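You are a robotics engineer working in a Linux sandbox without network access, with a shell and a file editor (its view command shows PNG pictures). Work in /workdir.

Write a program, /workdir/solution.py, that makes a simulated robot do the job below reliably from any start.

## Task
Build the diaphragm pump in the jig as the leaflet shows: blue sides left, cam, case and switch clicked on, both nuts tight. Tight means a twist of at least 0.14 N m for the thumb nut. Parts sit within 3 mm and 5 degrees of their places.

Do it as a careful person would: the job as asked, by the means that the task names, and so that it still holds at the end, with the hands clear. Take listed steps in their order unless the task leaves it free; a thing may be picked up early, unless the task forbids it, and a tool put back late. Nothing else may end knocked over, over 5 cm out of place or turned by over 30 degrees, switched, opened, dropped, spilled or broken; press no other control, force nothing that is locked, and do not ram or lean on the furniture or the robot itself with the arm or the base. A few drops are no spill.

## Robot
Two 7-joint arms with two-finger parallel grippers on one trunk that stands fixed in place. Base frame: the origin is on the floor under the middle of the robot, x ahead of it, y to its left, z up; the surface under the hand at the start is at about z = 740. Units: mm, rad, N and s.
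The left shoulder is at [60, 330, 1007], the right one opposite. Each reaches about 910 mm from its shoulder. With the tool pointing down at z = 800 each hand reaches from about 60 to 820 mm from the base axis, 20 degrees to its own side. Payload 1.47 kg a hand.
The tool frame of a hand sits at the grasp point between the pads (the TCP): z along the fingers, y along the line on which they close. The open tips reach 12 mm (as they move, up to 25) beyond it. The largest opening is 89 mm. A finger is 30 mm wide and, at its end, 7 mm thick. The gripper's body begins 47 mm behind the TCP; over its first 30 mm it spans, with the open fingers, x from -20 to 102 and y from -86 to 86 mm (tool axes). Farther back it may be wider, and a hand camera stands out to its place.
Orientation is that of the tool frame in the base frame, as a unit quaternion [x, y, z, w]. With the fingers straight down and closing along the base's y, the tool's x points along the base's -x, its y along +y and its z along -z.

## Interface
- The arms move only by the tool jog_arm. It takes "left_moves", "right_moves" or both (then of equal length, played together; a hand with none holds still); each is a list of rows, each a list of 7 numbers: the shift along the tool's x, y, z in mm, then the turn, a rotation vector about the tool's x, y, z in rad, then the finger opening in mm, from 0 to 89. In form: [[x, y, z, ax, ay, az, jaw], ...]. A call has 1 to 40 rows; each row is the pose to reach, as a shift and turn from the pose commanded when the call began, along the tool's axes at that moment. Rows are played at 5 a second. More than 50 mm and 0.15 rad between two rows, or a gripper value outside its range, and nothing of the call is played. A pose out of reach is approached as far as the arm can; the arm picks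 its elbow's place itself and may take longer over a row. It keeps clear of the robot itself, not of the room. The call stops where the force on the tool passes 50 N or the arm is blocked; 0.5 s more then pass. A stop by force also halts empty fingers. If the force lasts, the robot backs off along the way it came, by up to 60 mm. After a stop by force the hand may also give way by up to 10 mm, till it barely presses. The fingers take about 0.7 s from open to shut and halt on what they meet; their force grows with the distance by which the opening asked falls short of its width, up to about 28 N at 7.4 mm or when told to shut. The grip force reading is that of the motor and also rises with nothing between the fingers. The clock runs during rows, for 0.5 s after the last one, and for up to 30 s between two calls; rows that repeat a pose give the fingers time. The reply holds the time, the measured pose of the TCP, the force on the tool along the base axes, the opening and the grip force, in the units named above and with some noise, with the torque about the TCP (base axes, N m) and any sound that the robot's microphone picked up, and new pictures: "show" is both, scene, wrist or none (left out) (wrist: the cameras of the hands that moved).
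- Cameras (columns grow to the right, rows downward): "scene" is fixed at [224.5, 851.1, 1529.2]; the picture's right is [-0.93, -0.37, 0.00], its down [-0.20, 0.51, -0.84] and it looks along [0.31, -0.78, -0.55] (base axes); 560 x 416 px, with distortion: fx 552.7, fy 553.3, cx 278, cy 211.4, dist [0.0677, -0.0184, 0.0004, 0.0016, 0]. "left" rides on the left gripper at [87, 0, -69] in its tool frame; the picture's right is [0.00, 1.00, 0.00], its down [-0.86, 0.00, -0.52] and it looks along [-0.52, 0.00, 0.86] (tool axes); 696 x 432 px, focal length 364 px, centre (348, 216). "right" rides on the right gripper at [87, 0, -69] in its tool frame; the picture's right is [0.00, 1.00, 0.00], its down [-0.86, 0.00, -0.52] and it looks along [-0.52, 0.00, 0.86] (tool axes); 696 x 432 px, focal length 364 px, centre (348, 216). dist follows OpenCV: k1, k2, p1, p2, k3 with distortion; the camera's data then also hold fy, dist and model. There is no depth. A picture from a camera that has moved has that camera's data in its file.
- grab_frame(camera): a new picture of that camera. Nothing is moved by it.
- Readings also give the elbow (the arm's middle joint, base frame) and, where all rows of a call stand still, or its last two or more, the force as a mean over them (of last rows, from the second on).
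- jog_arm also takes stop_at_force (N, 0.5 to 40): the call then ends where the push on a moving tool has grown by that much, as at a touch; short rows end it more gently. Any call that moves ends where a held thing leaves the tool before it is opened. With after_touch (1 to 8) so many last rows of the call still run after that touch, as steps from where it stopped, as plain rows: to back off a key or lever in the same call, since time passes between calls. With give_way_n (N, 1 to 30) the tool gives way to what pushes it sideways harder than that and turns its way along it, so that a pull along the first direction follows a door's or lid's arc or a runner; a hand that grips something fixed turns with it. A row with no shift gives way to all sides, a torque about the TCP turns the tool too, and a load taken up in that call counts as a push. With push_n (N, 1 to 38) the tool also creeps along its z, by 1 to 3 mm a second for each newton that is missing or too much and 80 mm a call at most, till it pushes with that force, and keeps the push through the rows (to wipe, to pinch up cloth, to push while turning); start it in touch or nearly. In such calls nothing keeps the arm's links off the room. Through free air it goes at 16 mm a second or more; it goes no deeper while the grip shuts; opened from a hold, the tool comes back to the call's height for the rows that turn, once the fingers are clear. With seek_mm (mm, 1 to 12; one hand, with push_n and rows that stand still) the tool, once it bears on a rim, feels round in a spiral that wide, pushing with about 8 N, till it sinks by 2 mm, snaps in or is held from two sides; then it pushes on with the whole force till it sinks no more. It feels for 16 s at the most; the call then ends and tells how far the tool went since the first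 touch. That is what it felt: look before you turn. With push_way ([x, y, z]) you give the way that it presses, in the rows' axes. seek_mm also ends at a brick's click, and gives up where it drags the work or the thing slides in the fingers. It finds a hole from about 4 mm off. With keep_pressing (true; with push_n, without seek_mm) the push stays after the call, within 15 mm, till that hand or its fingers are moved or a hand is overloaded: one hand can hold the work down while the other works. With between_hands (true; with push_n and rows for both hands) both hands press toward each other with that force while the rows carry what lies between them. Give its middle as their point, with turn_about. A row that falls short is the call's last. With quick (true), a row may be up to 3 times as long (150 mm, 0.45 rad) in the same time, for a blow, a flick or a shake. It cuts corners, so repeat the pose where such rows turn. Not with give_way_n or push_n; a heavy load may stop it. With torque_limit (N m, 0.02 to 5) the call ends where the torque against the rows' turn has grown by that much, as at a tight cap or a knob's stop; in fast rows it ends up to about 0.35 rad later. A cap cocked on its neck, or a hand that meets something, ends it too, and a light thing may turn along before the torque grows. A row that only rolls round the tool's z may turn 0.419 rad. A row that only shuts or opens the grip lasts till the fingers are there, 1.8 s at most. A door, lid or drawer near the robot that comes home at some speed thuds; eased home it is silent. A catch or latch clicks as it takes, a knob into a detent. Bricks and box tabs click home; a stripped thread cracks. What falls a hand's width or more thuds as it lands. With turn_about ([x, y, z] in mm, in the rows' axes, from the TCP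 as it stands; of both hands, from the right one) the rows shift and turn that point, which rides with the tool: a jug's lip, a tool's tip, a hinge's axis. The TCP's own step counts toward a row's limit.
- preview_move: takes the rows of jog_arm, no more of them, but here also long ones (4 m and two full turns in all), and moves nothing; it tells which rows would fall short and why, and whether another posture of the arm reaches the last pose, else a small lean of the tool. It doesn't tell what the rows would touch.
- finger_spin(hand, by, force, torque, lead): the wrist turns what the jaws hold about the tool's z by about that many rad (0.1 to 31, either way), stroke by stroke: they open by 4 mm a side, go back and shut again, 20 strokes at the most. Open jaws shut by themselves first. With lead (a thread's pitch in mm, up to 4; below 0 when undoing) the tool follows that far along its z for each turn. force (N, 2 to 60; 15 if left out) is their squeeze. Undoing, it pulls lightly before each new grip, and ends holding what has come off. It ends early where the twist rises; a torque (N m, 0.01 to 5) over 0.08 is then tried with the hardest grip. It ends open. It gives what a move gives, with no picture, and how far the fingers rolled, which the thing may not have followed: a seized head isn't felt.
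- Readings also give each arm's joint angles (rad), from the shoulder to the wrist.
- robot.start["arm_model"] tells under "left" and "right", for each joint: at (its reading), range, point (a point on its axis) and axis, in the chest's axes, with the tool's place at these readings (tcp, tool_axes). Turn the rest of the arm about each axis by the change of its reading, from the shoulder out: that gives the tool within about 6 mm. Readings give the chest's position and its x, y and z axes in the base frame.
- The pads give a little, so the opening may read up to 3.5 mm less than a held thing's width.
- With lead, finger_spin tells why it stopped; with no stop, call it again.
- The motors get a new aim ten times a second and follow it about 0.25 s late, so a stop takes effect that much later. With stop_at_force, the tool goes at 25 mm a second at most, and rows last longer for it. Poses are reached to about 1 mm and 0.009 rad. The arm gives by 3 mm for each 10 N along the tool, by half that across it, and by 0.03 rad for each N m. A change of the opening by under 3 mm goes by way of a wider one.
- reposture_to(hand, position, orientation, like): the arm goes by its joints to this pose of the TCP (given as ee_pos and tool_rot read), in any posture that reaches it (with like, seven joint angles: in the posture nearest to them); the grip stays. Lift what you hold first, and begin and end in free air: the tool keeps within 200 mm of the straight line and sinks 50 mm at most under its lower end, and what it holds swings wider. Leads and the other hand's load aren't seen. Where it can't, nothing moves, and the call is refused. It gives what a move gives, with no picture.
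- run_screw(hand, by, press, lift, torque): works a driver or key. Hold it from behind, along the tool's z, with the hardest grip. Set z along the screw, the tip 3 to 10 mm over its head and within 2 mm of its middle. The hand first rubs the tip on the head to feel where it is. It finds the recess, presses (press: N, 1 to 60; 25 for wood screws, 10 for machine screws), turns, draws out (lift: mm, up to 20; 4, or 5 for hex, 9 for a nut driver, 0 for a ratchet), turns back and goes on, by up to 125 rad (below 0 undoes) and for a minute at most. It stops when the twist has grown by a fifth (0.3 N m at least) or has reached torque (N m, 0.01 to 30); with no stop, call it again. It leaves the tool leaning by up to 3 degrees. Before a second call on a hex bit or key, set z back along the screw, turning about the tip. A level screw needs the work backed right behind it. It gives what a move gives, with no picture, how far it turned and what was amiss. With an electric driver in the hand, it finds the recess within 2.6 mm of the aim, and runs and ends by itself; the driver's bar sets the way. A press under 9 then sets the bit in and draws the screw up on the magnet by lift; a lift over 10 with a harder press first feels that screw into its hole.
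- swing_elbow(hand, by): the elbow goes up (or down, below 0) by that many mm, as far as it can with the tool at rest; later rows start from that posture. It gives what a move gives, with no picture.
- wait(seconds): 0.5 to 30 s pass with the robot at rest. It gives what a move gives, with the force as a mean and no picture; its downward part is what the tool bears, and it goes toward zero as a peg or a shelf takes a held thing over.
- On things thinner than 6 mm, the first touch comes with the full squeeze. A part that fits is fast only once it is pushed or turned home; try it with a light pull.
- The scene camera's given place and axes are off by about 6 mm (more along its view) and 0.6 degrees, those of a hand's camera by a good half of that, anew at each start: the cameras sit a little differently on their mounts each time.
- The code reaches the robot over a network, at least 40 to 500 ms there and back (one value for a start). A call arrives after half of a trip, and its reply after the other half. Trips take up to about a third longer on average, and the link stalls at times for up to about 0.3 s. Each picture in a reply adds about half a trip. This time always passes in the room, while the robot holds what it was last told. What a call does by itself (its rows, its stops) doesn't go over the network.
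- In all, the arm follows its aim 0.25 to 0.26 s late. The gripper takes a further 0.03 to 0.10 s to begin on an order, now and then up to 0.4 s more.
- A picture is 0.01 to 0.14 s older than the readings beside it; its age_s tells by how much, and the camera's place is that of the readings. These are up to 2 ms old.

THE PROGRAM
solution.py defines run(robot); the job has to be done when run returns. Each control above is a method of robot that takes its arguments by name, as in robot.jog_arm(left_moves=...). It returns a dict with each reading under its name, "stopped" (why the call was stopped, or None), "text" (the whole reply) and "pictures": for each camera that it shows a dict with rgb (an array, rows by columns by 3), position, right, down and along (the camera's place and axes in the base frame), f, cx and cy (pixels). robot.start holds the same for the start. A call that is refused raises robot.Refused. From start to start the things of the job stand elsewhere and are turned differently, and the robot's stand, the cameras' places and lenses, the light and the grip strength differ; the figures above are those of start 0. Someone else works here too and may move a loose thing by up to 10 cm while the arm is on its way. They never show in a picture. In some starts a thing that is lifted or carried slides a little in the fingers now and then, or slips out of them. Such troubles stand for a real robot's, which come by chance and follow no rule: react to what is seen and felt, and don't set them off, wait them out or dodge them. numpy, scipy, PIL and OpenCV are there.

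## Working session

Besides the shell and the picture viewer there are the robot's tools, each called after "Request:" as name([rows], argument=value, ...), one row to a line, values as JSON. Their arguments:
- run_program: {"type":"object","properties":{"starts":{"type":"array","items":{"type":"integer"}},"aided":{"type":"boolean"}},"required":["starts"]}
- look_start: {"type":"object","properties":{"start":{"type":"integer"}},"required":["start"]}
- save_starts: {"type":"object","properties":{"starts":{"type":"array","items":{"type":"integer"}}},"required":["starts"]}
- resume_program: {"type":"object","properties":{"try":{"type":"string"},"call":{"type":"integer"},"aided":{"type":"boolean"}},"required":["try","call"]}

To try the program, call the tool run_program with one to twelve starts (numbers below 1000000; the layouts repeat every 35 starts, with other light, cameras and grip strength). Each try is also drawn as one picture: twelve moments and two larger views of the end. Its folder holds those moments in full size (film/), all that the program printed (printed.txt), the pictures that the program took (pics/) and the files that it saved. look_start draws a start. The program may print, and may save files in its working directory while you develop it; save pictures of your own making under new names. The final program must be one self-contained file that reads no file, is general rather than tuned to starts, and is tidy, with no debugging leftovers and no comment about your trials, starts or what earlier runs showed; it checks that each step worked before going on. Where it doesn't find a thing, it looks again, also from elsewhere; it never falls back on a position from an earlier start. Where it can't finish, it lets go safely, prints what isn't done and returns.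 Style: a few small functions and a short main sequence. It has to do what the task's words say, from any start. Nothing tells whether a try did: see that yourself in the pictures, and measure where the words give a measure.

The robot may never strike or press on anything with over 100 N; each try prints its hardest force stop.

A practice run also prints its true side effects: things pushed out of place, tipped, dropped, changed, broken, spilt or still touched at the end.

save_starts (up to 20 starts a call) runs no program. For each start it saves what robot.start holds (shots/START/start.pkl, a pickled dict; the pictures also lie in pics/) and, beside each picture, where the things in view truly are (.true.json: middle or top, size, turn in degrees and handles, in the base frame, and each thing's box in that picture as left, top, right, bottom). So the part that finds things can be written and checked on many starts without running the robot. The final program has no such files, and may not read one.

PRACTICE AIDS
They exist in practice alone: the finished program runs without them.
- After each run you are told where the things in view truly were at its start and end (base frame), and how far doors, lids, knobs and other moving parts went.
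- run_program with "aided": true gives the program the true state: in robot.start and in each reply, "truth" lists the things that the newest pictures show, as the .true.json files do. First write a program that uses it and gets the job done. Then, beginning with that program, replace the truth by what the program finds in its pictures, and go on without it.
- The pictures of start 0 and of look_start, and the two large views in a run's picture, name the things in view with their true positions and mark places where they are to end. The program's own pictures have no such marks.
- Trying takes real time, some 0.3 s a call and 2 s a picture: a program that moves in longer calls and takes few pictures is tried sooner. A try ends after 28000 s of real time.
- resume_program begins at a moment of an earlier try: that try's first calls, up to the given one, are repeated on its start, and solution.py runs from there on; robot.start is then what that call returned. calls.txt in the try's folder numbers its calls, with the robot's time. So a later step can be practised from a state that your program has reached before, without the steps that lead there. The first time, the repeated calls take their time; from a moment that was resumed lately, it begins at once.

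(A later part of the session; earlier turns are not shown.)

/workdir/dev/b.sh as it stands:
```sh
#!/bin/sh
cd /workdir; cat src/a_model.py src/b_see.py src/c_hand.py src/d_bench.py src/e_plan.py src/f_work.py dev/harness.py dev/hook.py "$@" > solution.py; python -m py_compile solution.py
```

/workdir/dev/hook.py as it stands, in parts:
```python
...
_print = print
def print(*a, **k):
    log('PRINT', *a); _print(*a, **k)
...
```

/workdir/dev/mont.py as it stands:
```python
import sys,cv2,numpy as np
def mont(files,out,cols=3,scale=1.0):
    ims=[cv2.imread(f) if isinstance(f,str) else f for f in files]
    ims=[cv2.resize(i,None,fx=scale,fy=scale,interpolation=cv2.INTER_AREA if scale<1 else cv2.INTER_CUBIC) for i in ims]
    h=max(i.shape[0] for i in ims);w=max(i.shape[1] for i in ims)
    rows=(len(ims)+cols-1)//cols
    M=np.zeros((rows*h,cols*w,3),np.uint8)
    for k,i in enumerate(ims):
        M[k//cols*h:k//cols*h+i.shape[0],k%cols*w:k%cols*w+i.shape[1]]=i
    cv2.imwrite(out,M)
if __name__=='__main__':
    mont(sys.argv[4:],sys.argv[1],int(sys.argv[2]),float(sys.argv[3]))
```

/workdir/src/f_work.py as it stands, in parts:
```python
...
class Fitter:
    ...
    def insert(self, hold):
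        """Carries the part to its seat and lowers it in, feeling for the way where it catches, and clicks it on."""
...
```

Request:
run_program(starts=[112,113,114,115,116,117,118,119,120,121,122,123])

```text
start 112: the program ran to its end; ended at 2353 s after 906 calls; force stops 0; side effects: none; picture: runs/041_start112/film.png
truly, at the start (base frame, mm): large motor middle [806.0, 84.0, 772.0], turned -48.0 degrees; wobble plate middle [686.0, 317.0, 748.0], turned -37.0 degrees; diaphragm holder middle [512.0, 248.0, 747.0], turned 36.0 degrees; valve plate middle [699.0, -58.0, 746.0], turned -126.0 degrees; blue inlet valve middle [668.0, 258.0, 748.0], turned 179.0 degrees; red outlet valve middle [631.0, -130.0, 748.0], turned -74.0 degrees; pump head middle [552.0, -82.0, 751.0], turned -71.0 degrees; brass cam middle [720.0, 237.0, 745.0], turned -82.0 degrees; crank case middle [779.0, 220.0, 775.0], turned 94.0 degrees; thumb nut middle [509.0, 115.0, 747.0], turned 138.0 degrees; thumb nut middle [452.0, 94.0, 747.0], turned 136.0 degrees; pressure switch middle [537.0, 6.0, 753.0], turned -152.0 degrees
truly, at the end (base frame, mm): large motor middle [660.0, 125.0, 778.0], turned 87.0 degrees; diaphragm holder middle [660.0, 125.0, 817.0], turned 89.0 degrees; valve plate middle [660.0, 125.0, 830.0], turned -91.0 degrees; pump head middle [660.0, 125.0, 847.0], turned -91.0 degrees; crank case middle [660.0, 125.0, 826.0], turned 88.0 degrees; thumb nut middle [642.0, 145.0, 859.0], turned 80.0 degrees; thumb nut middle [678.0, 106.0, 859.0], turned 15.0 degrees; pressure switch middle [660.0, 125.0, 865.0], turned -75.0 degrees; piped intake weight middle [707.0, 414.0, 757.0], turned 90.0 degrees; short intake tube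 middle [712.0, 465.0, 760.0]; piped bottle collar middle [743.0, 492.0, 770.0], turned -90.0 degrees; leaded lamp plate middle [767.0, 455.0, 770.0], turned -90.0 degrees; short feed tube middle [769.0, 500.0, 773.0]
Mishap: the left hand was stopped on its way.
Mishap: the left hand was stopped on its way.
Mishap: the left hand was stopped on its way.
Mishap: the left hand was stopped on its way.
Mishap: the left hand was stopped on its way.
Mishap: the left hand was stopped on its way.
Mishap: the left hand was stopped on its way.
Mishap: the left hand was stopped on its way.
The pump is built.

start 113: the program ran to its end; ended at 1399 s after 606 calls; force stops 0; side effects: none; picture: runs/041_start113/film.png
truly, at the start (base frame, mm): large motor middle [762.0, 81.0, 772.0], turned 111.0 degrees; wobble plate middle [663.0, 241.0, 748.0], turned 165.0 degrees; diaphragm holder middle [536.0, 129.0, 747.0], turned -121.0 degrees; valve plate middle [708.0, -28.0, 746.0], turned 13.0 degrees; blue inlet valve middle [492.0, -62.0, 748.0], turned 53.0 degrees; red outlet valve middle [767.0, 1.0, 748.0], turned -18.0 degrees; pump head middle [696.0, -121.0, 751.0], turned -26.0 degrees; brass cam middle [747.0, 160.0, 745.0], turned -44.0 degrees; crank case middle [539.0, 302.0, 775.0], turned 150.0 degrees; thumb nut middle [618.0, -18.0, 747.0], turned 146.0 degrees; thumb nut middle [486.0, 30.0, 747.0], turned -162.0 degrees; pressure switch middle [545.0, -133.0, 753.0], turned 138.0 degrees
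truly, at the end (base frame, mm): large motor middle [660.0, 125.0, 778.0], turned 88.0 degrees; diaphragm holder middle [660.0, 125.0, 817.0], turned -92.0 degrees; valve plate middle [660.0, 125.0, 830.0], turned -91.0 degrees; pump head middle [660.0, 126.0, 847.0], turned -92.0 degrees; crank case middle [660.0, 125.0, 826.0], turned 88.0 degrees; thumb nut middle [641.0, 145.0, 859.0], turned 144.0 degrees; thumb nut middle [678.0, 106.0, 859.0], turned -167.0 degrees; pressure switch middle [660.0, 126.0, 865.0], turned -135.0 degrees; piped intake weight middle [707.0, 414.0, 757.0], turned 90.0 degrees; short intake tube middle [712.0, 465.0, 760.0]; piped bottle collar middle [743.0, 492.0, 770.0], turned -90.0 degrees; leaded lamp plate middle [767.0, 455.0, 770.0], turned -90.0 degrees; leaded battery cell middle [717.0, 588.0, 765.0], turned -180.0 degrees; short feed tube middle [769.0, 500.0, 773.0]; black cell wire middle [736.0, 567.0, 757.0]; red cell wire middle [734.0, 572.0, 757.0]
Mishap: the fingers met something on the way to the pump head.
The pump is built.

start 114: the program ran to its end; ended at 1462 s after 581 calls; force stops 0; side effects: none; picture: runs/041_start114/film.png
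truly, at the start (base frame, mm): large motor middle [613.0, 177.0, 772.0], turned -123.0 degrees; wobble plate middle [678.0, -15.0, 748.0], turned 162.0 degrees; diaphragm holder middle [477.0, 199.0, 747.0], turned -2.0 degrees; valve plate middle [430.0, 103.0, 746.0], turned 141.0 degrees; blue inlet valve middle [735.0, 72.0, 748.0], turned -127.0 degrees; red outlet valve middle [535.0, 116.0, 748.0], turned -33.0 degrees; pump head middle [705.0, -168.0, 751.0], turned 136.0 degrees; brass cam middle [717.0, 122.0, 745.0], turned -115.0 degrees; crank case middle [642.0, 249.0, 775.0], turned -2.0 degrees; thumb nut middle [554.0, -41.0, 747.0], turned -61.0 degrees; thumb nut middle [452.0, -66.0, 747.0], turned -168.0 degrees; pressure switch middle [567.0, -130.0, 753.0], turned -4.0 degrees; piped intake weight middle [657.0, 364.0, 757.0], turned 90.0 degrees; short intake tube middle [662.0, 415.0, 760.0]; piped bottle collar middle [693.0, 442.0, 770.0], turned -90.0 degrees
truly, at the end (base frame, mm): large motor middle [610.0, 75.0, 778.0], turned -93.0 degrees; diaphragm holder middle [610.0, 75.0, 817.0], turned -94.0 degrees; valve plate middle [610.0, 76.0, 830.0], turned -94.0 degrees; pump head middle [610.0, 76.0, 847.0], turned -93.0 degrees; crank case middle [610.0, 75.0, 826.0], turned -93.0 degrees; thumb nut middle [592.0, 96.0, 859.0], turned -119.0 degrees; thumb nut middle [628.0, 55.0, 859.0], turned 143.0 degrees; pressure switch middle [610.0, 76.0, 865.0], turned 77.0 degrees; piped intake weight middle [657.0, 364.0, 757.0], turned 90.0 degrees; short intake tube middle [662.0, 415.0, 760.0]; piped bottle collar middle [693.0, 442.0, 770.0], turned -90.0 degrees; leaded lamp plate middle [717.0, 405.0, 770.0], turned -90.0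 degrees; black cell wire middle [686.0, 517.0, 757.0]; short feed tube middle [719.0, 450.0, 773.0]; leaded pump middle [717.0, 498.0, 770.0], turned -90.0 degrees
Mishap: the fingers missed the cam.
Mishap: the left hand was stopped on its way.
The pump is built.

start 115: the program ran to its end; ended at 1500 s after 598 calls; force stops 0; side effects: none; picture: runs/041_start115/film.png
truly, at the start (base frame, mm): large motor middle [510.0, 326.0, 772.0], turned -80.0 degrees; wobble plate middle [455.0, 166.0, 748.0], turned 33.0 degrees; diaphragm holder middle [378.0, 263.0, 747.0], turned -150.0 degrees; valve plate middle [741.0, 285.0, 746.0], turned 155.0 degrees; blue inlet valve middle [687.0, 30.0, 748.0], turned -55.0 degrees; red outlet valve middle [562.0, -109.0, 748.0], turned 95.0 degrees; pump head middle [570.0, 12.0, 751.0], turned 102.0 degrees; brass cam middle [719.0, 126.0, 745.0], turned -177.0 degrees; crank case middle [655.0, 239.0, 775.0], turned 93.0 degrees; thumb nut middle [411.0, 33.0, 747.0], turned 113.0 degrees; thumb nut middle [464.0, -26.0, 747.0], turned -153.0 degrees; pressure switch middle [702.0, -120.0, 753.0], turned -150.0 degrees; piped intake weight middle [657.0, 414.0, 757.0], turned 90.0 degrees; short intake tube middle [662.0, 465.0, 760.0]; piped bottle collar middle [693.0, 492.0, 770.0], turned -90.0 degrees; leaded lamp plate middle [717.0, 455.0, 770.0], turned -90.0 degrees
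truly, at the end (base frame, mm): large motor middle [610.0, 125.0, 778.0], turned -93.0 degrees; diaphragm holder middle [610.0, 124.0, 817.0], turned 87.0 degrees; valve plate middle [610.0, 124.0, 830.0], turned -93.0 degrees; pump head middle [610.0, 124.0, 847.0], turned -93.0 degrees; crank case middle [610.0, 125.0, 826.0], turned 87.0 degrees; thumb nut middle [628.0, 105.0, 859.0], turned 59.0 degrees; thumb nut middle [592.0, 145.0, 859.0], turned 158.0 degrees; pressure switch middle [610.0, 124.0, 865.0], turned -37.0 degrees; piped intake weight middle [657.0, 414.0, 757.0], turned 90.0 degrees; short intake tube middle [662.0, 465.0, 760.0]; piped bottle collar middle [693.0, 492.0, 770.0], turned -90.0 degrees; leaded lamp plate middle [717.0, 455.0, 770.0], turned -90.0 degrees; leaded battery cell middle [667.0, 588.0, 765.0], turned -180.0 degrees; short feed tube middle [719.0, 500.0, 773.0]; black cell wire middle [686.0, 567.0, 757.0]; red cell wire middle [684.0, 572.0, 757.0]
Mishap: the motor slid in the fingers.
Mishap: the fingers missed the diaphragm holder.
The pump is built.

start 116: the program ran to its end; ended at 1449 s after 550 calls; force stops 0; side effects: none; picture: runs/041_start116/film.png
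truly, at the start (base frame, mm): large motor middle [714.0, 89.0, 772.0], turned 120.0 degrees; wobble plate middle [770.0, -105.0, 748.0], turned -55.0 degrees; diaphragm holder middle [500.0, 83.0, 747.0], turned 162.0 degrees; valve plate middle [561.0, -228.0, 746.0], turned -26.0 degrees; blue inlet valve middle [597.0, 83.0, 748.0], turned 149.0 degrees; red outlet valve middle [794.0, 29.0, 748.0], turned -19.0 degrees; pump head middle [685.0, -207.0, 751.0], turned -9.0 degrees; brass cam middle [746.0, 22.0, 745.0], turned -56.0 degrees; crank case middle [614.0, 150.0, 775.0], turned 16.0 degrees; thumb nut middle [544.0, 7.0, 747.0], turned -116.0 degrees; thumb nut middle [666.0, -117.0, 747.0], turned 86.0 degrees; pressure switch middle [558.0, -60.0, 753.0], turned 140.0 degrees; piped intake weight middle [707.0, 264.0, 757.0], turned 90.0 degrees; short intake tube middle [712.0, 315.0, 760.0]; leaded lamp plate middle [767.0, 305.0, 770.0], turned -90.0 degrees
truly, at the end (base frame, mm): diaphragm holder middle [660.0, -25.0, 817.0], turned 87.0 degrees; valve plate middle [660.0, -25.0, 830.0], turned -93.0 degrees; red outlet valve middle [660.0, -36.0, 838.0], turned -124.0 degrees; pump head middle [660.0, -26.0, 847.0], turned -93.0 degrees; crank case middle [660.0, -25.0, 826.0], turned 87.0 degrees; thumb nut middle [678.0, -45.0, 859.0], turned -147.0 degrees; thumb nut middle [642.0, -5.0, 859.0], turned 67.0 degrees; pressure switch middle [660.0, -26.0, 865.0], turned 145.0 degrees; piped intake weight middle [707.0, 264.0, 757.0], turned 90.0 degrees
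Mishap: the pressure switch slid in the fingers.
The pump is built.

start 117: the program ran to its end; ended at 1492 s after 558 calls; force stops 0; side effects: none; picture: runs/041_start117/film.png
truly, at the start (base frame, mm): large motor middle [665.0, 175.0, 772.0], turned -1.0 degrees; wobble plate middle [542.0, -14.0, 748.0], turned -167.0 degrees; diaphragm holder middle [468.0, -21.0, 747.0], turned 106.0 degrees; valve plate middle [682.0, 89.0, 746.0], turned -131.0 degrees; blue inlet valve middle [534.0, 179.0, 748.0], turned -135.0 degrees; red outlet valve middle [687.0, -301.0, 748.0], turned -37.0 degrees; pump head middle [524.0, 80.0, 751.0], turned -94.0 degrees; brass cam middle [712.0, -6.0, 745.0], turned 12.0 degrees; crank case middle [600.0, 144.0, 775.0], turned -84.0 degrees; thumb nut middle [695.0, -112.0, 747.0], turned 92.0 degrees; thumb nut middle [482.0, -180.0, 747.0], turned 65.0 degrees; pressure switch middle [672.0, -180.0, 753.0], turned 34.0 degrees; piped intake weight middle [657.0, 264.0, 757.0], turned 90.0 degrees; short intake tube middle [662.0, 315.0, 760.0]; piped bottle collar middle [693.0, 342.0, 770.0], turned -90.0 degrees; leaded lamp plate middle [717.0, 305.0, 770.0], turned -90.0 degrees
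truly, at the end (base frame, mm): large motor middle [610.0, -24.0, 778.0], turned 87.0 degrees; diaphragm holder middle [610.0, -25.0, 817.0], turned 88.0 degrees; valve plate middle [611.0, -24.0, 830.0], turned -92.0 degrees; blue inlet valve middle [611.0, -13.0, 838.0], turned -171.0 degrees; pump head middle [611.0, -24.0, 847.0], turned -92.0 degrees; crank case middle [610.0, -24.0, 826.0], turned -92.0 degrees; thumb nut middle [628.0, -44.0, 859.0], turned 86.0 degrees; thumb nut middle [592.0, -5.0, 859.0], turned 35.0 degrees; pressure switch middle [611.0, -24.0, 865.0], turned 55.0 degrees; pump clamp middle [495.0, 590.0, 752.0], turned -90.0 degrees; leaded battery cell middle [667.0, 438.0, 765.0], turned -180.0 degrees; short intake tube middle [662.0, 315.0, 760.0]; piped intake weight middle [657.0, 264.0, 757.0], turned 90.0 degrees; red cell wire middle [684.0, 422.0, 757.0]; black cell wire middle [686.0, 417.0, 757.0]; piped bottle collar middle [693.0, 342.0, 770.0], turned -90.0 degrees
Mishap: the motor has been moved.
Mishap: the crank case has been moved.
Mishap: the fingers missed the thumb nut.
The pump is built.

start 118: the program ran to its end; ended at 1119 s after 474 calls; force stops 0; side effects: none; picture: runs/041_start118/film.png
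truly, at the start (base frame, mm): large motor middle [507.0, 125.0, 772.0], turned -107.0 degrees; wobble plate middle [614.0, 122.0, 748.0], turned -138.0 degrees; diaphragm holder middle [478.0, -132.0, 747.0], turned 77.0 degrees; valve plate middle [718.0, -204.0, 746.0], turned -162.0 degrees; blue inlet valve middle [545.0, -49.0, 748.0], turned -146.0 degrees; red outlet valve middle [528.0, -197.0, 748.0], turned 110.0 degrees; pump head middle [813.0, -261.0, 751.0], turned -119.0 degrees; brass cam middle [791.0, 24.0, 745.0], turned -36.0 degrees; crank case middle [610.0, 205.0, 775.0], turned 25.0 degrees; thumb nut middle [582.0, -118.0, 747.0], turned -5.0 degrees; thumb nut middle [652.0, -100.0, 747.0], turned -175.0 degrees; pressure switch middle [515.0, -264.0, 753.0], turned 92.0 degrees; piped intake weight middle [707.0, 314.0, 757.0], turned 90.0 degrees; short intake tube middle [712.0, 365.0, 760.0]
truly, at the end (base frame, mm): large motor middle [660.0, 26.0, 778.0], turned -91.0 degrees; wobble plate middle [614.0, 122.0, 748.0], turned -138.0 degrees; diaphragm holder middle [478.0, -132.0, 747.0], turned 77.0 degrees; valve plate middle [718.0, -204.0, 746.0], turned -162.0 degrees; blue inlet valve middle [545.0, -49.0, 748.0], turned -146.0 degrees; red outlet valve middle [528.0, -197.0, 748.0], turned 110.0 degrees; pump head middle [813.0, -261.0, 751.0], turned -119.0 degrees; brass cam middle [832.0, 55.0, 747.0], turned -116.0 degrees; crank case middle [610.0, 205.0, 775.0], turned 25.0 degrees; thumb nut middle [582.0, -118.0, 747.0], turned -5.0 degrees; thumb nut middle [652.0, -100.0, 747.0], turned -175.0 degrees; pressure switch middle [515.0, -264.0, 753.0], turned 92.0 degrees; pump clamp middle [545.0, 640.0, 752.0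], turned -90.0 degrees; short intake tube middle [712.0, 365.0, 760.0]; piped intake weight middle [707.0, 314.0, 757.0], turned 90.0 degrees; leaded battery cell middle [717.0, 488.0, 765.0], turned -180.0 degrees
Mishap: the motor slid in the fingers.
Mishap: the left hand was stopped on its way.
Mishap: there is no room to take hold of the cam.
Mishap: there is no room to take hold of the cam.
Mishap: there is no room to take hold of the cam.
Not done: the cam was not found; not fitted: cam, crank case, wobble plate, diaphragm holder, valve plate, blue inlet valve, red outlet valve, pump head, thumb nut, thumb nut, pressure switch.

start 119: the program ran to its end; ended at 1452 s after 614 calls; force stops 0; side effects: none; picture: runs/041_start119/film.png
truly, at the start (base frame, mm): large motor middle [590.0, 61.0, 772.0], turned 93.0 degrees; wobble plate middle [444.0, 222.0, 748.0], turned -165.0 degrees; diaphragm holder middle [490.0, 94.0, 747.0], turned -81.0 degrees; valve plate middle [475.0, -63.0, 746.0], turned 18.0 degrees; blue inlet valve middle [793.0, 160.0, 748.0], turned -129.0 degrees; red outlet valve middle [751.0, -156.0, 748.0], turned 91.0 degrees; pump head middle [476.0, -204.0, 751.0], turned 7.0 degrees; brass cam middle [779.0, 30.0, 745.0], turned 45.0 degrees; crank case middle [649.0, 187.0, 775.0], turned 83.0 degrees; thumb nut middle [505.0, 29.0, 747.0], turned 49.0 degrees; thumb nut middle [612.0, -86.0, 747.0], turned -158.0 degrees; pressure switch middle [645.0, -166.0, 753.0], turned -102.0 degrees; piped intake weight middle [707.0, 314.0, 757.0], turned 90.0 degrees; short intake tube middle [712.0, 365.0, 760.0]; piped bottle collar middle [743.0, 392.0, 770.0], turned -90.0 degrees; leaded lamp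 plate middle [767.0, 355.0, 770.0], turned -90.0 degrees
truly, at the end (base frame, mm): large motor middle [660.0, 26.0, 778.0], turned 87.0 degrees; diaphragm holder middle [660.0, 26.0, 817.0], turned -93.0 degrees; valve plate middle [661.0, 26.0, 830.0], turned -93.0 degrees; pump head middle [661.0, 26.0, 847.0], turned -93.0 degrees; crank case middle [660.0, 26.0, 826.0], turned 87.0 degrees; thumb nut middle [678.0, 6.0, 859.0], turned -4.0 degrees; thumb nut middle [642.0, 46.0, 859.0], turned 147.0 degrees; pressure switch middle [661.0, 26.0, 865.0], turned -82.0 degrees; short intake tube middle [712.0, 365.0, 760.0]; piped intake weight middle [707.0, 314.0, 757.0], turned 90.0 degrees; leaded battery cell middle [717.0, 488.0, 765.0], turned -180.0 degrees; piped bottle collar middle [743.0, 392.0, 770.0], turned -90.0 degrees; red cell wire middle [734.0, 472.0, 757.0]; black cell wire middle [736.0, 467.0, 757.0]; leaded lamp plate middle [767.0, 355.0, 770.0], turned -90.0 degrees; short feed tube middle [769.0, 400.0, 773.0]
The pump is built.

start 120: the program ran to its end; ended at 1559 s after 546 calls; force stops 0; side effects: none; picture: runs/041_start120/film.png
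truly, at the start (base frame, mm): large motor middle [679.0, 241.0, 772.0], turned 101.0 degrees; wobble plate middle [522.0, 96.0, 748.0], turned 177.0 degrees; diaphragm holder middle [481.0, 183.0, 747.0], turned 24.0 degrees; valve plate middle [757.0, -176.0, 746.0], turned -101.0 degrees; blue inlet valve middle [614.0, -257.0, 748.0], turned 72.0 degrees; red outlet valve middle [590.0, 112.0, 748.0], turned 33.0 degrees; pump head middle [725.0, 54.0, 751.0], turned -108.0 degrees; brass cam middle [746.0, 154.0, 745.0], turned -23.0 degrees; crank case middle [593.0, 175.0, 775.0], turned -73.0 degrees; thumb nut middle [533.0, 32.0, 747.0], turned 155.0 degrees; thumb nut middle [440.0, 3.0, 747.0], turned 8.0 degrees; pressure switch middle [614.0, -135.0, 753.0], turned -25.0 degrees; piped intake weight middle [657.0, 314.0, 757.0], turned 90.0 degrees; short intake tube middle [662.0, 365.0, 760.0]; leaded lamp plate middle [717.0, 355.0, 770.0], turned -90.0 degrees; piped bottle collar middle [693.0, 392.0, 770.0], turned -90.0 degrees
truly, at the end (base frame, mm): large motor middle [610.0, 26.0, 778.0], turned 87.0 degrees; diaphragm holder middle [610.0, 26.0, 817.0], turned 87.0 degrees; valve plate middle [610.0, 26.0, 830.0], turned -93.0 degrees; pump head middle [610.0, 26.0, 847.0], turned -93.0 degrees; crank case middle [610.0, 26.0, 826.0], turned -93.0 degrees; thumb nut middle [628.0, 6.0, 859.0], turned 100.0 degrees; thumb nut middle [592.0, 45.0, 859.0], turned -54.0 degrees; pressure switch middle [610.0, 26.0, 865.0], turned -6.0 degrees; short intake tube middle [662.0, 365.0, 760.0]; piped intake weight middle [657.0, 314.0, 757.0], turned 90.0 degrees; leaded battery cell middle [667.0, 488.0, 765.0], turned -180.0 degrees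; piped bottle collar middle [693.0, 392.0, 770.0], turned -90.0 degrees; red cell wire middle [684.0, 472.0, 757.0]; black cell wire middle [686.0, 467.0, 757.0]; short feed tube middle [719.0, 400.0, 773.0]; leaded lamp plate middle [717.0, 355.0, 770.0], turned -90.0 degrees
The pump is built.

start 121: the program ran to its end; ended at 1604 s after 681 calls; force stops 0; side effects: none; picture: runs/041_start121/film.png
truly, at the start (base frame, mm): large motor middle [765.0, -73.0, 772.0], turned -94.0 degrees; wobble plate middle [716.0, -154.0, 748.0], turned 41.0 degrees; diaphragm holder middle [522.0, 159.0, 747.0], turned 113.0 degrees; valve plate middle [420.0, -131.0, 746.0], turned 141.0 degrees; blue inlet valve middle [530.0, -152.0, 748.0], turned -86.0 degrees; red outlet valve middle [604.0, -292.0, 748.0], turned 98.0 degrees; pump head middle [705.0, -241.0, 751.0], turned -106.0 degrees; brass cam middle [818.0, 123.0, 745.0], turned 153.0 degrees; crank case middle [680.0, 135.0, 775.0], turned -99.0 degrees; thumb nut middle [473.0, 16.0, 747.0], turned 158.0 degrees; thumb nut middle [531.0, -97.0, 747.0], turned 72.0 degrees; pressure switch middle [533.0, -35.0, 753.0], turned -74.0 degrees; piped intake weight middle [707.0, 264.0, 757.0], turned 90.0 degrees; short intake tube middle [712.0, 315.0, 760.0]
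truly, at the end (base frame, mm): diaphragm holder middle [659.0, -25.0, 817.0], turned 85.0 degrees; valve plate middle [659.0, -25.0, 830.0], turned -95.0 degrees; pump head middle [660.0, -26.0, 848.0], turned -95.0 degrees; crank case middle [660.0, -25.0, 826.0], turned -95.0 degrees; thumb nut middle [643.0, -4.0, 859.0], turned 103.0 degrees; pump clamp middle [545.0, 590.0, 752.0], turned -90.0 degrees; leaded battery cell middle [717.0, 438.0, 765.0], turned -180.0 degrees; red cell wire middle [734.0, 422.0, 757.0]; black cell wire middle [736.0, 417.0, 757.0]; piped bottle collar middle [743.0, 342.0, 770.0], turned -90.0 degrees; bare housing half middle [595.0, 655.0, 748.0], turned -90.0 degrees; leaded pump middle [767.0, 398.0, 770.0], turned -90.0 degrees; short feed tube middle [769.0, 350.0, 773.0]; leaded lamp plate middle [767.0, 305.0, 770.0], turned -90.0 degrees; leaded switch panel middle [767.0, 494.0, 770.0], turned -90.0 degrees
Mishap: the fingers missed the wobble plate.
Mishap: the thumb nut came off its stud.
Mishap: there is no room to take hold of the thumb nut.
Mishap: there is no room to take hold of the thumb nut.
Mishap: there is no room to take hold of the thumb nut.
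Mishap: there is no room to take hold of the thumb nut.
Mishap: there is no room to take hold of the thumb nut.
Mishap: there is no room to take hold of the thumb nut.
Mishap: there is no room to take hold of the thumb nut.
Mishap: there is no room to take hold of the thumb nut.
Mishap: there is no room to take hold of the thumb nut.
Mishap: there is no room to take hold of the thumb nut.
Mishap: there is no room to take hold of the thumb nut.
Mishap: there is no room to take hold of the thumb nut.
Mishap: there is no room to take hold of the thumb nut.
Mishap: there is no room to take hold of the thumb nut.
Mishap: there is no room to take hold of the thumb nut.
Not done: the thumb nut could not be fitted; not fitted: thumb nut, pressure switch.

start 122: the program ran to its end; ended at 1255 s after 481 calls; force stops 0; side effects: none; picture: runs/041_start122/film.png
truly, at the start (base frame, mm): large motor middle [581.0, -147.0, 772.0], turned -167.0 degrees; wobble plate middle [671.0, 69.0, 748.0], turned 80.0 degrees; diaphragm holder middle [473.0, 26.0, 747.0], turned 2.0 degrees; valve plate middle [593.0, -245.0, 746.0], turned -8.0 degrees; blue inlet valve middle [664.0, 234.0, 748.0], turned 18.0 degrees; red outlet valve middle [526.0, -102.0, 748.0], turned 91.0 degrees; pump head middle [700.0, -178.0, 751.0], turned -130.0 degrees; brass cam middle [533.0, 98.0, 745.0], turned -111.0 degrees; crank case middle [634.0, 159.0, 775.0], turned -76.0 degrees; thumb nut middle [563.0, -87.0, 747.0], turned -178.0 degrees; thumb nut middle [617.0, -80.0, 747.0], turned 100.0 degrees; pressure switch middle [372.0, -151.0, 753.0], turned -121.0 degrees
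truly, at the end (base frame, mm): large motor middle [610.0, 25.0, 778.0], turned 87.0 degrees; diaphragm holder middle [610.0, 25.0, 817.0], turned 86.0 degrees; valve plate middle [610.0, 25.0, 830.0], turned -94.0 degrees; pump head middle [610.0, 26.0, 847.0], turned -93.0 degrees; crank case middle [610.0, 25.0, 826.0], turned -93.0 degrees; thumb nut middle [628.0, 5.0, 859.0], turned 146.0 degrees; thumb nut middle [592.0, 45.0, 859.0], turned 15.0 degrees; pressure switch middle [610.0, 26.0, 865.0], turned -113.0 degrees; short intake tube middle [662.0, 365.0, 760.0]; piped intake weight middle [657.0, 314.0, 757.0], turned 90.0 degrees; piped bottle collar middle [693.0, 392.0, 770.0], turned -90.0 degrees; leaded lamp plate middle [717.0, 355.0, 770.0], turned -90.0 degrees
The pump is built.

start 123: the program ran to its end; ended at 1385 s after 549 calls; force stops 0; side effects: none; picture: runs/041_start123/film.png
truly, at the start (base frame, mm): large motor middle [676.0, 110.0, 772.0], turned -170.0 degrees; wobble plate middle [523.0, -163.0, 748.0], turned -178.0 degrees; diaphragm holder middle [385.0, 11.0, 747.0], turned 93.0 degrees; valve plate middle [723.0, -63.0, 746.0], turned -178.0 degrees; blue inlet valve middle [719.0, -264.0, 748.0], turned -148.0 degrees; red outlet valve middle [572.0, -333.0, 748.0], turned 33.0 degrees; pump head middle [437.0, -227.0, 751.0], turned -138.0 degrees; brass cam middle [685.0, 63.0, 745.0], turned -3.0 degrees; crank case middle [600.0, 91.0, 775.0], turned 177.0 degrees; thumb nut middle [517.0, -115.0, 747.0], turned 112.0 degrees; thumb nut middle [635.0, -196.0, 747.0], turned 71.0 degrees; pressure switch middle [557.0, -226.0, 753.0], turned 145.0 degrees; piped intake weight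 middle [657.0, 214.0, 757.0], turned 90.0 degrees; short intake tube middle [662.0, 265.0, 760.0]; piped bottle collar middle [693.0, 292.0, 770.0], turned -90.0 degrees; leaded lamp plate middle [717.0, 255.0, 770.0], turned -90.0 degrees
truly, at the end (base frame, mm): large motor middle [610.0, -74.0, 778.0], turned -93.0 degrees; wobble plate middle [610.0, -74.0, 813.0], turned -158.0 degrees; diaphragm holder middle [610.0, -74.0, 817.0], turned 88.0 degrees; valve plate middle [610.0, -74.0, 830.0], turned -93.0 degrees; pump head middle [610.0, -74.0, 847.0], turned -93.0 degrees; brass cam middle [610.0, -74.0, 805.0], turned -24.0 degrees; crank case middle [610.0, -74.0, 826.0], turned 87.0 degrees; thumb nut middle [628.0, -94.0, 859.0], turned 31.0 degrees; thumb nut middle [592.0, -54.0, 859.0], turned 36.0 degrees; pressure switch middle [610.0, -74.0, 865.0], turned 176.0 degrees; short intake tube middle [662.0, 265.0, 760.0]; piped intake weight middle [657.0, 214.0, 757.0], turned 90.0 degrees; leaded lamp plate middle [717.0, 255.0, 770.0], turned -90.0 degrees
Mishap: the motor slid in the fingers.
Mishap: the right hand was stopped on its way.
The pump is built.
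```

```bash
cd /workdir && cp solution.py /tmp/solution_041.py; cp -r src /tmp/src_041; ls runs/041_start121 runs/041_start121/pics | head -20; grep -v -E "jog_arm$|wait$|grab_frame$" runs/041_start121/calls.txt | head -20; ls runs/041_start121/pics | wc -l; cat runs/041_start121/pics/$(ls runs/041_start121/pics | grep json | tail -1)
```

```text
runs/041_start121:
calls.txt
film
film.png
pics
printed.txt
solution.py

runs/041_start121/pics:
000_left.json
000_left.png
000_right.json
000_right.png
000_scene.json
000_scene.png
006_left.json
006_left.png
010_left.json
010_left.png
015_left.json
1 4.0 s reposture_to
2 8.8 s reposture_to
415 828.1 s finger_spin
421 880.7 s finger_spin
427 930.8 s finger_spin
433 951.8 s finger_spin
459 1013.3 s reposture_to
484 1074.6 s finger_spin
306
{"position": [738.1, -105.1, 996.9], "right": [-0.7317, -0.6816, -0.0001], "down": [-0.5823, 0.625, 0.5198], "along": [-0.3542, 0.3804, -0.8543], "f": 363.6, "cx": 348.0, "cy": 216.0, "age_s": 0.056}
```

View /workdir/runs/041_start121/film.png

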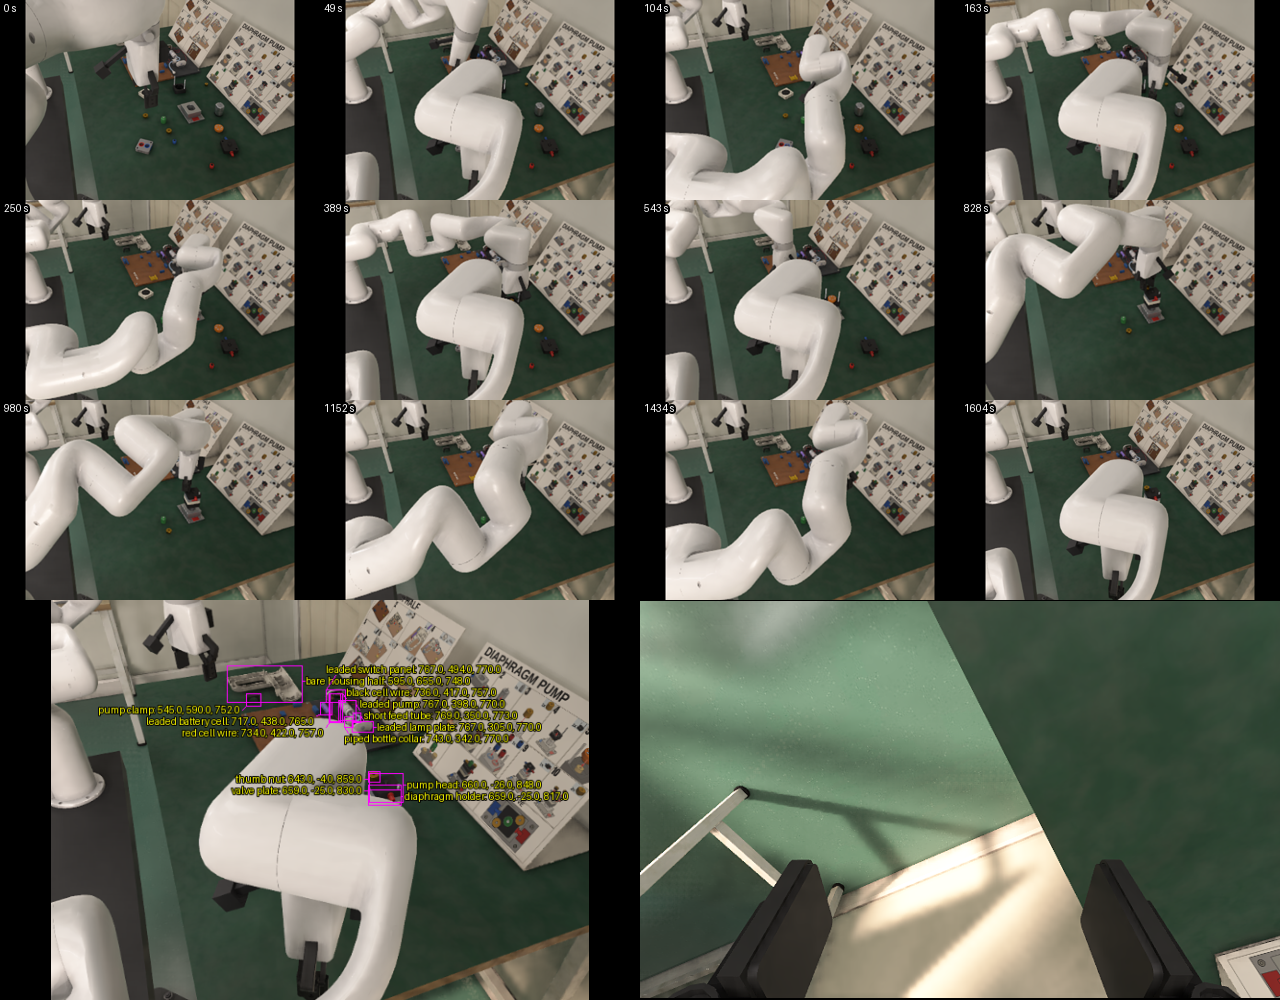

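```bash
cd /workdir && cat > dev/pp.py <<'E'
import sys,glob,cv2,numpy as np,os
sys.path.insert(0,'/workdir/dev')
from mont import mont
run,a,b=sys.argv[1],int(sys.argv[2]),int(sys.argv[3])
calls=[l.split() for l in open(f'/workdir/runs/{run}/calls.txt')]
g=[int(c[0]) for c in calls if c[-1]=='grab_frame']
fs=[f for f in sorted(glob.glob(f'/workdir/runs/{run}/pics/*.png'),key=lambda f:int(os.path.basename(f).split('_')[0])) if not os.path.basename(f).startswith('000')]
print(len(g),len(fs))
ims=[]
for c,f in zip(g,fs):
    if a<=c<=b:
        im=np.ascontiguousarray(cv2.imread(f)[20:400,138:558]); cv2.putText(im,f'{c} {os.path.basename(f)[:-4]}',(5,22),0,.6,(0,255,255),2); ims.append(im)
mont(ims,'/tmp/m.png',4,1.0)
E
python dev/pp.py 041_start121 445 505; sed -n '455,492p' runs/041_start121/calls.txt | tr '\n' ';'
```

```text
150 150
455 1006.1 s jog_arm;456 1007.6 s jog_arm;457 1009.4 s jog_arm;458 1010.2 s jog_arm;459 1013.3 s reposture_to;460 1018.0 s jog_arm;461 1019.1 s wait;462 1019.2 s grab_frame;463 1024.1 s jog_arm;464 1025.2 s wait;465 1025.3 s grab_frame;466 1031.4 s jog_arm;467 1032.5 s wait;468 1032.7 s grab_frame;469 1036.9 s jog_arm;470 1038.6 s jog_arm;471 1039.6 s jog_arm;472 1041.2 s jog_arm;473 1042.3 s wait;474 1042.5 s grab_frame;475 1046.2 s jog_arm;476 1047.3 s wait;477 1047.5 s grab_frame;478 1048.8 s jog_arm;479 1049.9 s jog_arm;480 1050.9 s jog_arm;481 1051.9 s jog_arm;482 1053.2 s jog_arm;483 1054.6 s jog_arm;484 1074.6 s finger_spin;485 1076.2 s jog_arm;486 1082.9 s jog_arm;487 1084.0 s wait;488 1084.1 s grab_frame;489 1089.0 s jog_arm;490 1090.2 s wait;491 1090.3 s grab_frame;492 1095.2 s jog_arm;
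```

View /tmp/m.png

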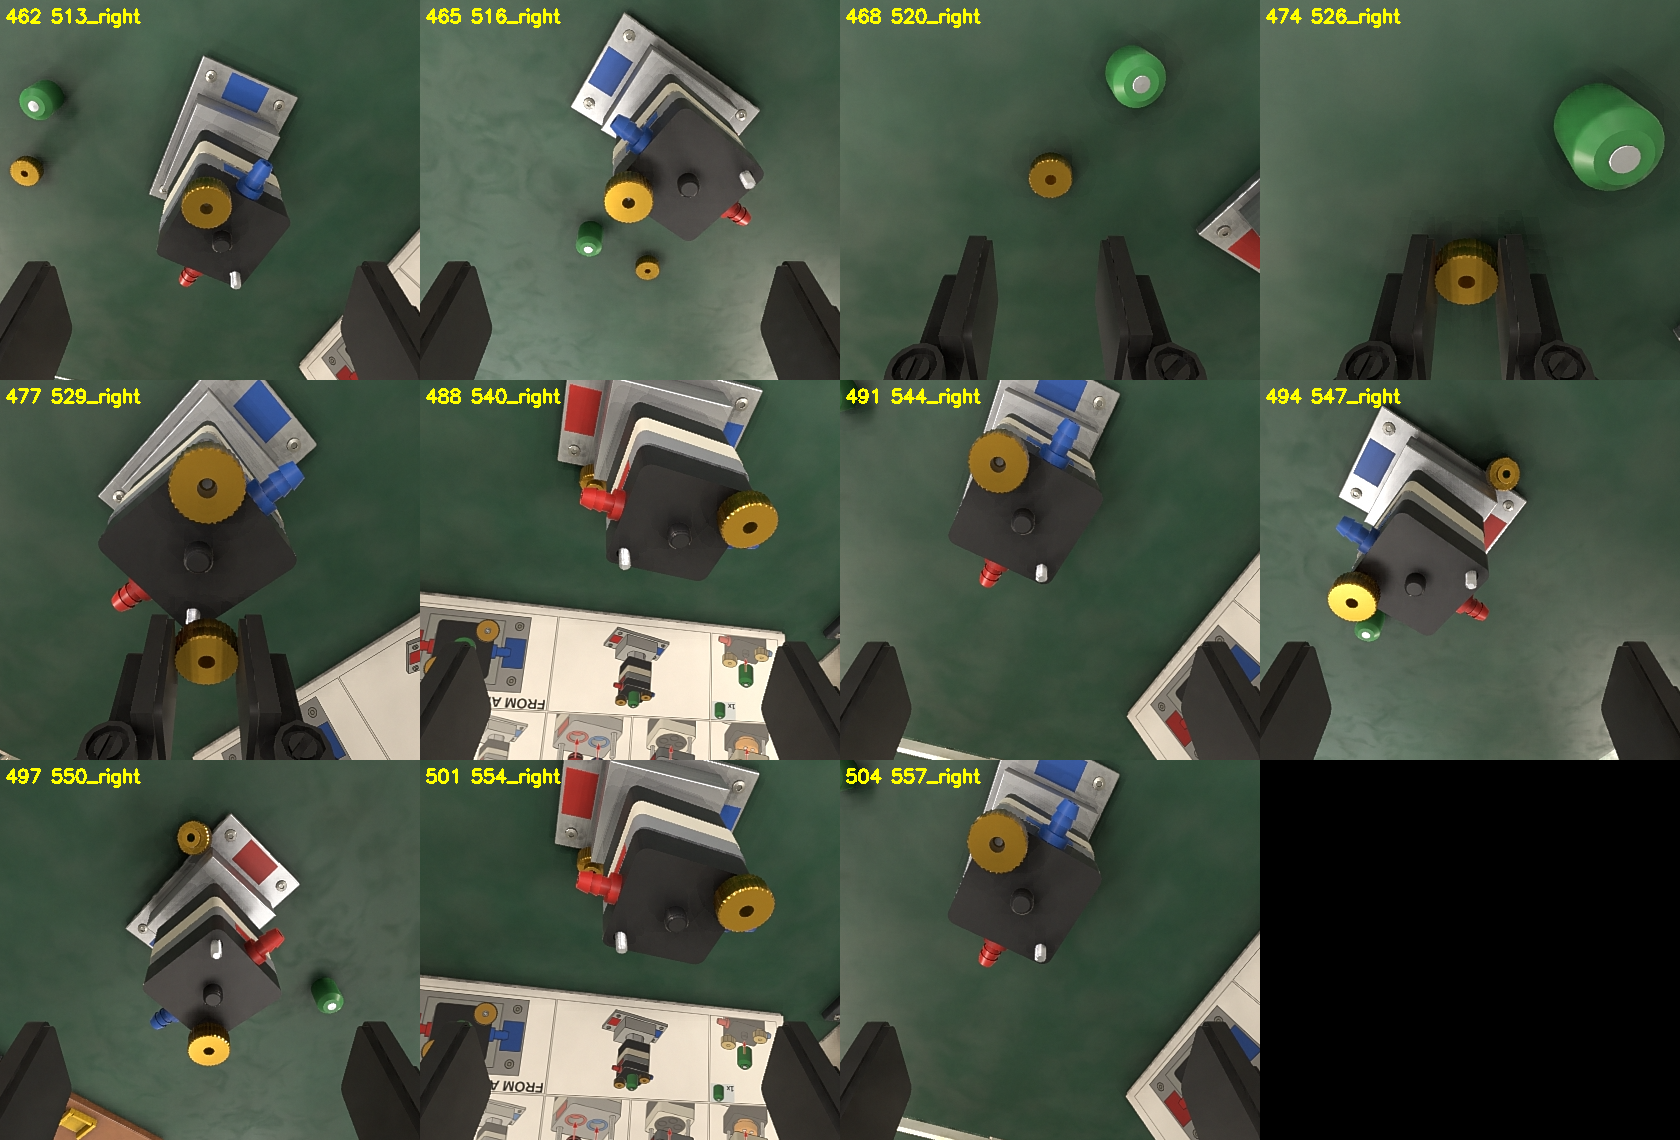

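```bash
cd /workdir && cat > dev/x_probe.py <<'E'

def run(robot):
    def show(r):
        t = r.get('truth') or []; t = t['things'] if isinstance(t, dict) else t
        _print(r['right_ee_pos'], r['right_tool_rot'], r['right_force'], r['right_wrist_torque'], r['right_width'], r['right_grasp_force'], r['right_joint angles'], r.get('stopped'), r.get('heard'))
    def pic():
        r = robot.grab_frame(camera='right'); t = r.get('truth') or []; t = t['things'] if isinstance(t, dict) else t
        _print([(x['name'], x['centre'], x['yaw'], x.get('tilt')) for x in t if x['name'] in ('thumb nut', 'pump head', 'crank case')])
    show(robot.start); pic()
    for k in range(4):
        r = robot.finger_spin(hand='right', by=1.0, lead=0.8, force=25, torque=0.17); show(r); pic()
E
sh dev/b.sh dev/x_probe.py; python dev/pp.py 041_start118 140 200
```

```text
138 138
```

Request:
resume_program(try="041_start121", call=483, aided=true)

```text
start 121: the program ran to its end; ended at 1073 s after 9 calls; force stops 0; side effects: none; picture: runs/042_start121/film.png
truly, at the start (base frame, mm): large motor middle [765.0, -73.0, 772.0], turned -94.0 degrees; wobble plate middle [716.0, -154.0, 748.0], turned 41.0 degrees; diaphragm holder middle [522.0, 159.0, 747.0], turned 113.0 degrees; valve plate middle [420.0, -131.0, 746.0], turned 141.0 degrees; blue inlet valve middle [530.0, -152.0, 748.0], turned -86.0 degrees; red outlet valve middle [604.0, -292.0, 748.0], turned 98.0 degrees; pump head middle [705.0, -241.0, 751.0], turned -106.0 degrees; brass cam middle [818.0, 123.0, 745.0], turned 153.0 degrees; crank case middle [680.0, 135.0, 775.0], turned -99.0 degrees; thumb nut middle [473.0, 16.0, 747.0], turned 158.0 degrees; thumb nut middle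 [531.0, -97.0, 747.0], turned 72.0 degrees; pressure switch middle [533.0, -35.0, 753.0], turned -74.0 degrees; piped intake weight middle [707.0, 264.0, 757.0], turned 90.0 degrees; short intake tube middle [712.0, 315.0, 760.0]
truly, at the end (base frame, mm): large motor middle [660.0, -25.0, 778.0], turned -93.0 degrees; wobble plate middle [659.0, -25.0, 813.0], turned 72.0 degrees; diaphragm holder middle [660.0, -25.0, 817.0], turned 85.0 degrees; valve plate middle [659.0, -25.0, 830.0], turned -95.0 degrees; blue inlet valve middle [660.0, -15.0, 838.0], turned -168.0 degrees; red outlet valve middle [658.0, -36.0, 838.0], turned 38.0 degrees; pump head middle [660.0, -26.0, 848.0], turned -95.0 degrees; brass cam middle [660.0, -25.0, 805.0], turned 112.0 degrees; crank case middle [660.0, -25.0, 826.0], turned -95.0 degrees; thumb nut middle [643.0, -4.0, 859.0], turned 103.0 degrees; thumb nut middle [709.0, -16.0, 751.0], turned 110.0 degrees; pressure switch middle [533.0, -35.0, 753.0], turned -74.0 degrees; pump leaflet middle [949.0, -25.0, 873.0], turned -90.0 degrees; pump clamp middle [545.0, 590.0, 752.0], turned -90.0 degrees; piped intake weight middle [707.0, 264.0, 757.0], turned 90.0 degrees; leaded lamp plate middle [767.0, 305.0, 770.0], turned -90.0 degrees
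[680.4, -43.3, 892.8] [0.381, 0.924, 0.0, 0.0] [0.7, -0.6, 7.1] [-0.05, 0.01, 0.0] 21.7 27.8 [-0.077, 1.311, 1.52, 0.906, -1.335, 1.691, -1.524] None None
[('pump head', [660.0, -26.0, 847.0], -95.0, 0), ('crank case', [660.0, -25.0, 826.0], -95.0, 0), ('thumb nut', [643.0, -5.0, 859.0], 103.0, 0), ('thumb nut', [680.0, -43.0, 868.0], 84.0, 0)]
[680.6, -43.5, 888.2] [0.777, 0.629, -0.001, -0.003] [-0.4, -0.5, -0.4] [0.03, 0.01, -0.02] 32.9 0.1 [-0.009, 1.086, 1.012, 0.935, -0.848, 1.471, -0.614] None None
[('pump head', [660.0, -26.0, 848.0], -95.0, 0), ('crank case', [660.0, -25.0, 826.0], -95.0, 0), ('thumb nut', [643.0, -4.0, 859.0], 103.0, 0), ('thumb nut', [688.0, -34.0, 862.0], -30.0, 95)]
[680.3, -42.9, 887.8] [0.983, 0.181, 0.0, -0.002] [-0.4, -1.5, 0.5] [0.02, -0.03, -0.01] 31.7 0.1 [0.12, 0.951, 0.628, 0.972, -0.506, 1.353, 0.274] None thud
[('pump head', [660.0, -26.0, 848.0], -95.0, 0), ('crank case', [660.0, -25.0, 826.0], -95.0, 0), ('thumb nut', [643.0, -4.0, 859.0], 103.0, 0), ('thumb nut', [709.0, -16.0, 751.0], 110.0, 90)]
[680.3, -42.9, 887.8] [0.983, 0.181, 0.0, -0.002] [-0.2, -0.4, 0.2] [-0.01, -0.01, -0.02] 0.3 22.6 [0.12, 0.951, 0.628, 0.972, -0.506, 1.353, 0.274] the jaws are shut, and hold nothing None
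[('pump head', [660.0, -26.0, 848.0], -95.0, 0), ('crank case', [660.0, -25.0, 826.0], -95.0, 0), ('thumb nut', [643.0, -4.0, 859.0], 103.0, 0), ('thumb nut', [709.0, -16.0, 751.0], 110.0, 90)]
[680.3, -42.9, 887.8] [0.983, 0.181, 0.0, -0.002] [-0.3, -0.1, 0.1] [0.02, -0.02, 0.0] 0.3 23.5 [0.12, 0.951, 0.628, 0.972, -0.506, 1.353, 0.274] the jaws are shut, and hold nothing None
[('pump head', [660.0, -26.0, 848.0], -95.0, 0), ('crank case', [660.0, -25.0, 826.0], -95.0, 0), ('thumb nut', [643.0, -4.0, 859.0], 103.0, 0), ('thumb nut', [709.0, -16.0, 751.0], 110.0, 90)]
```

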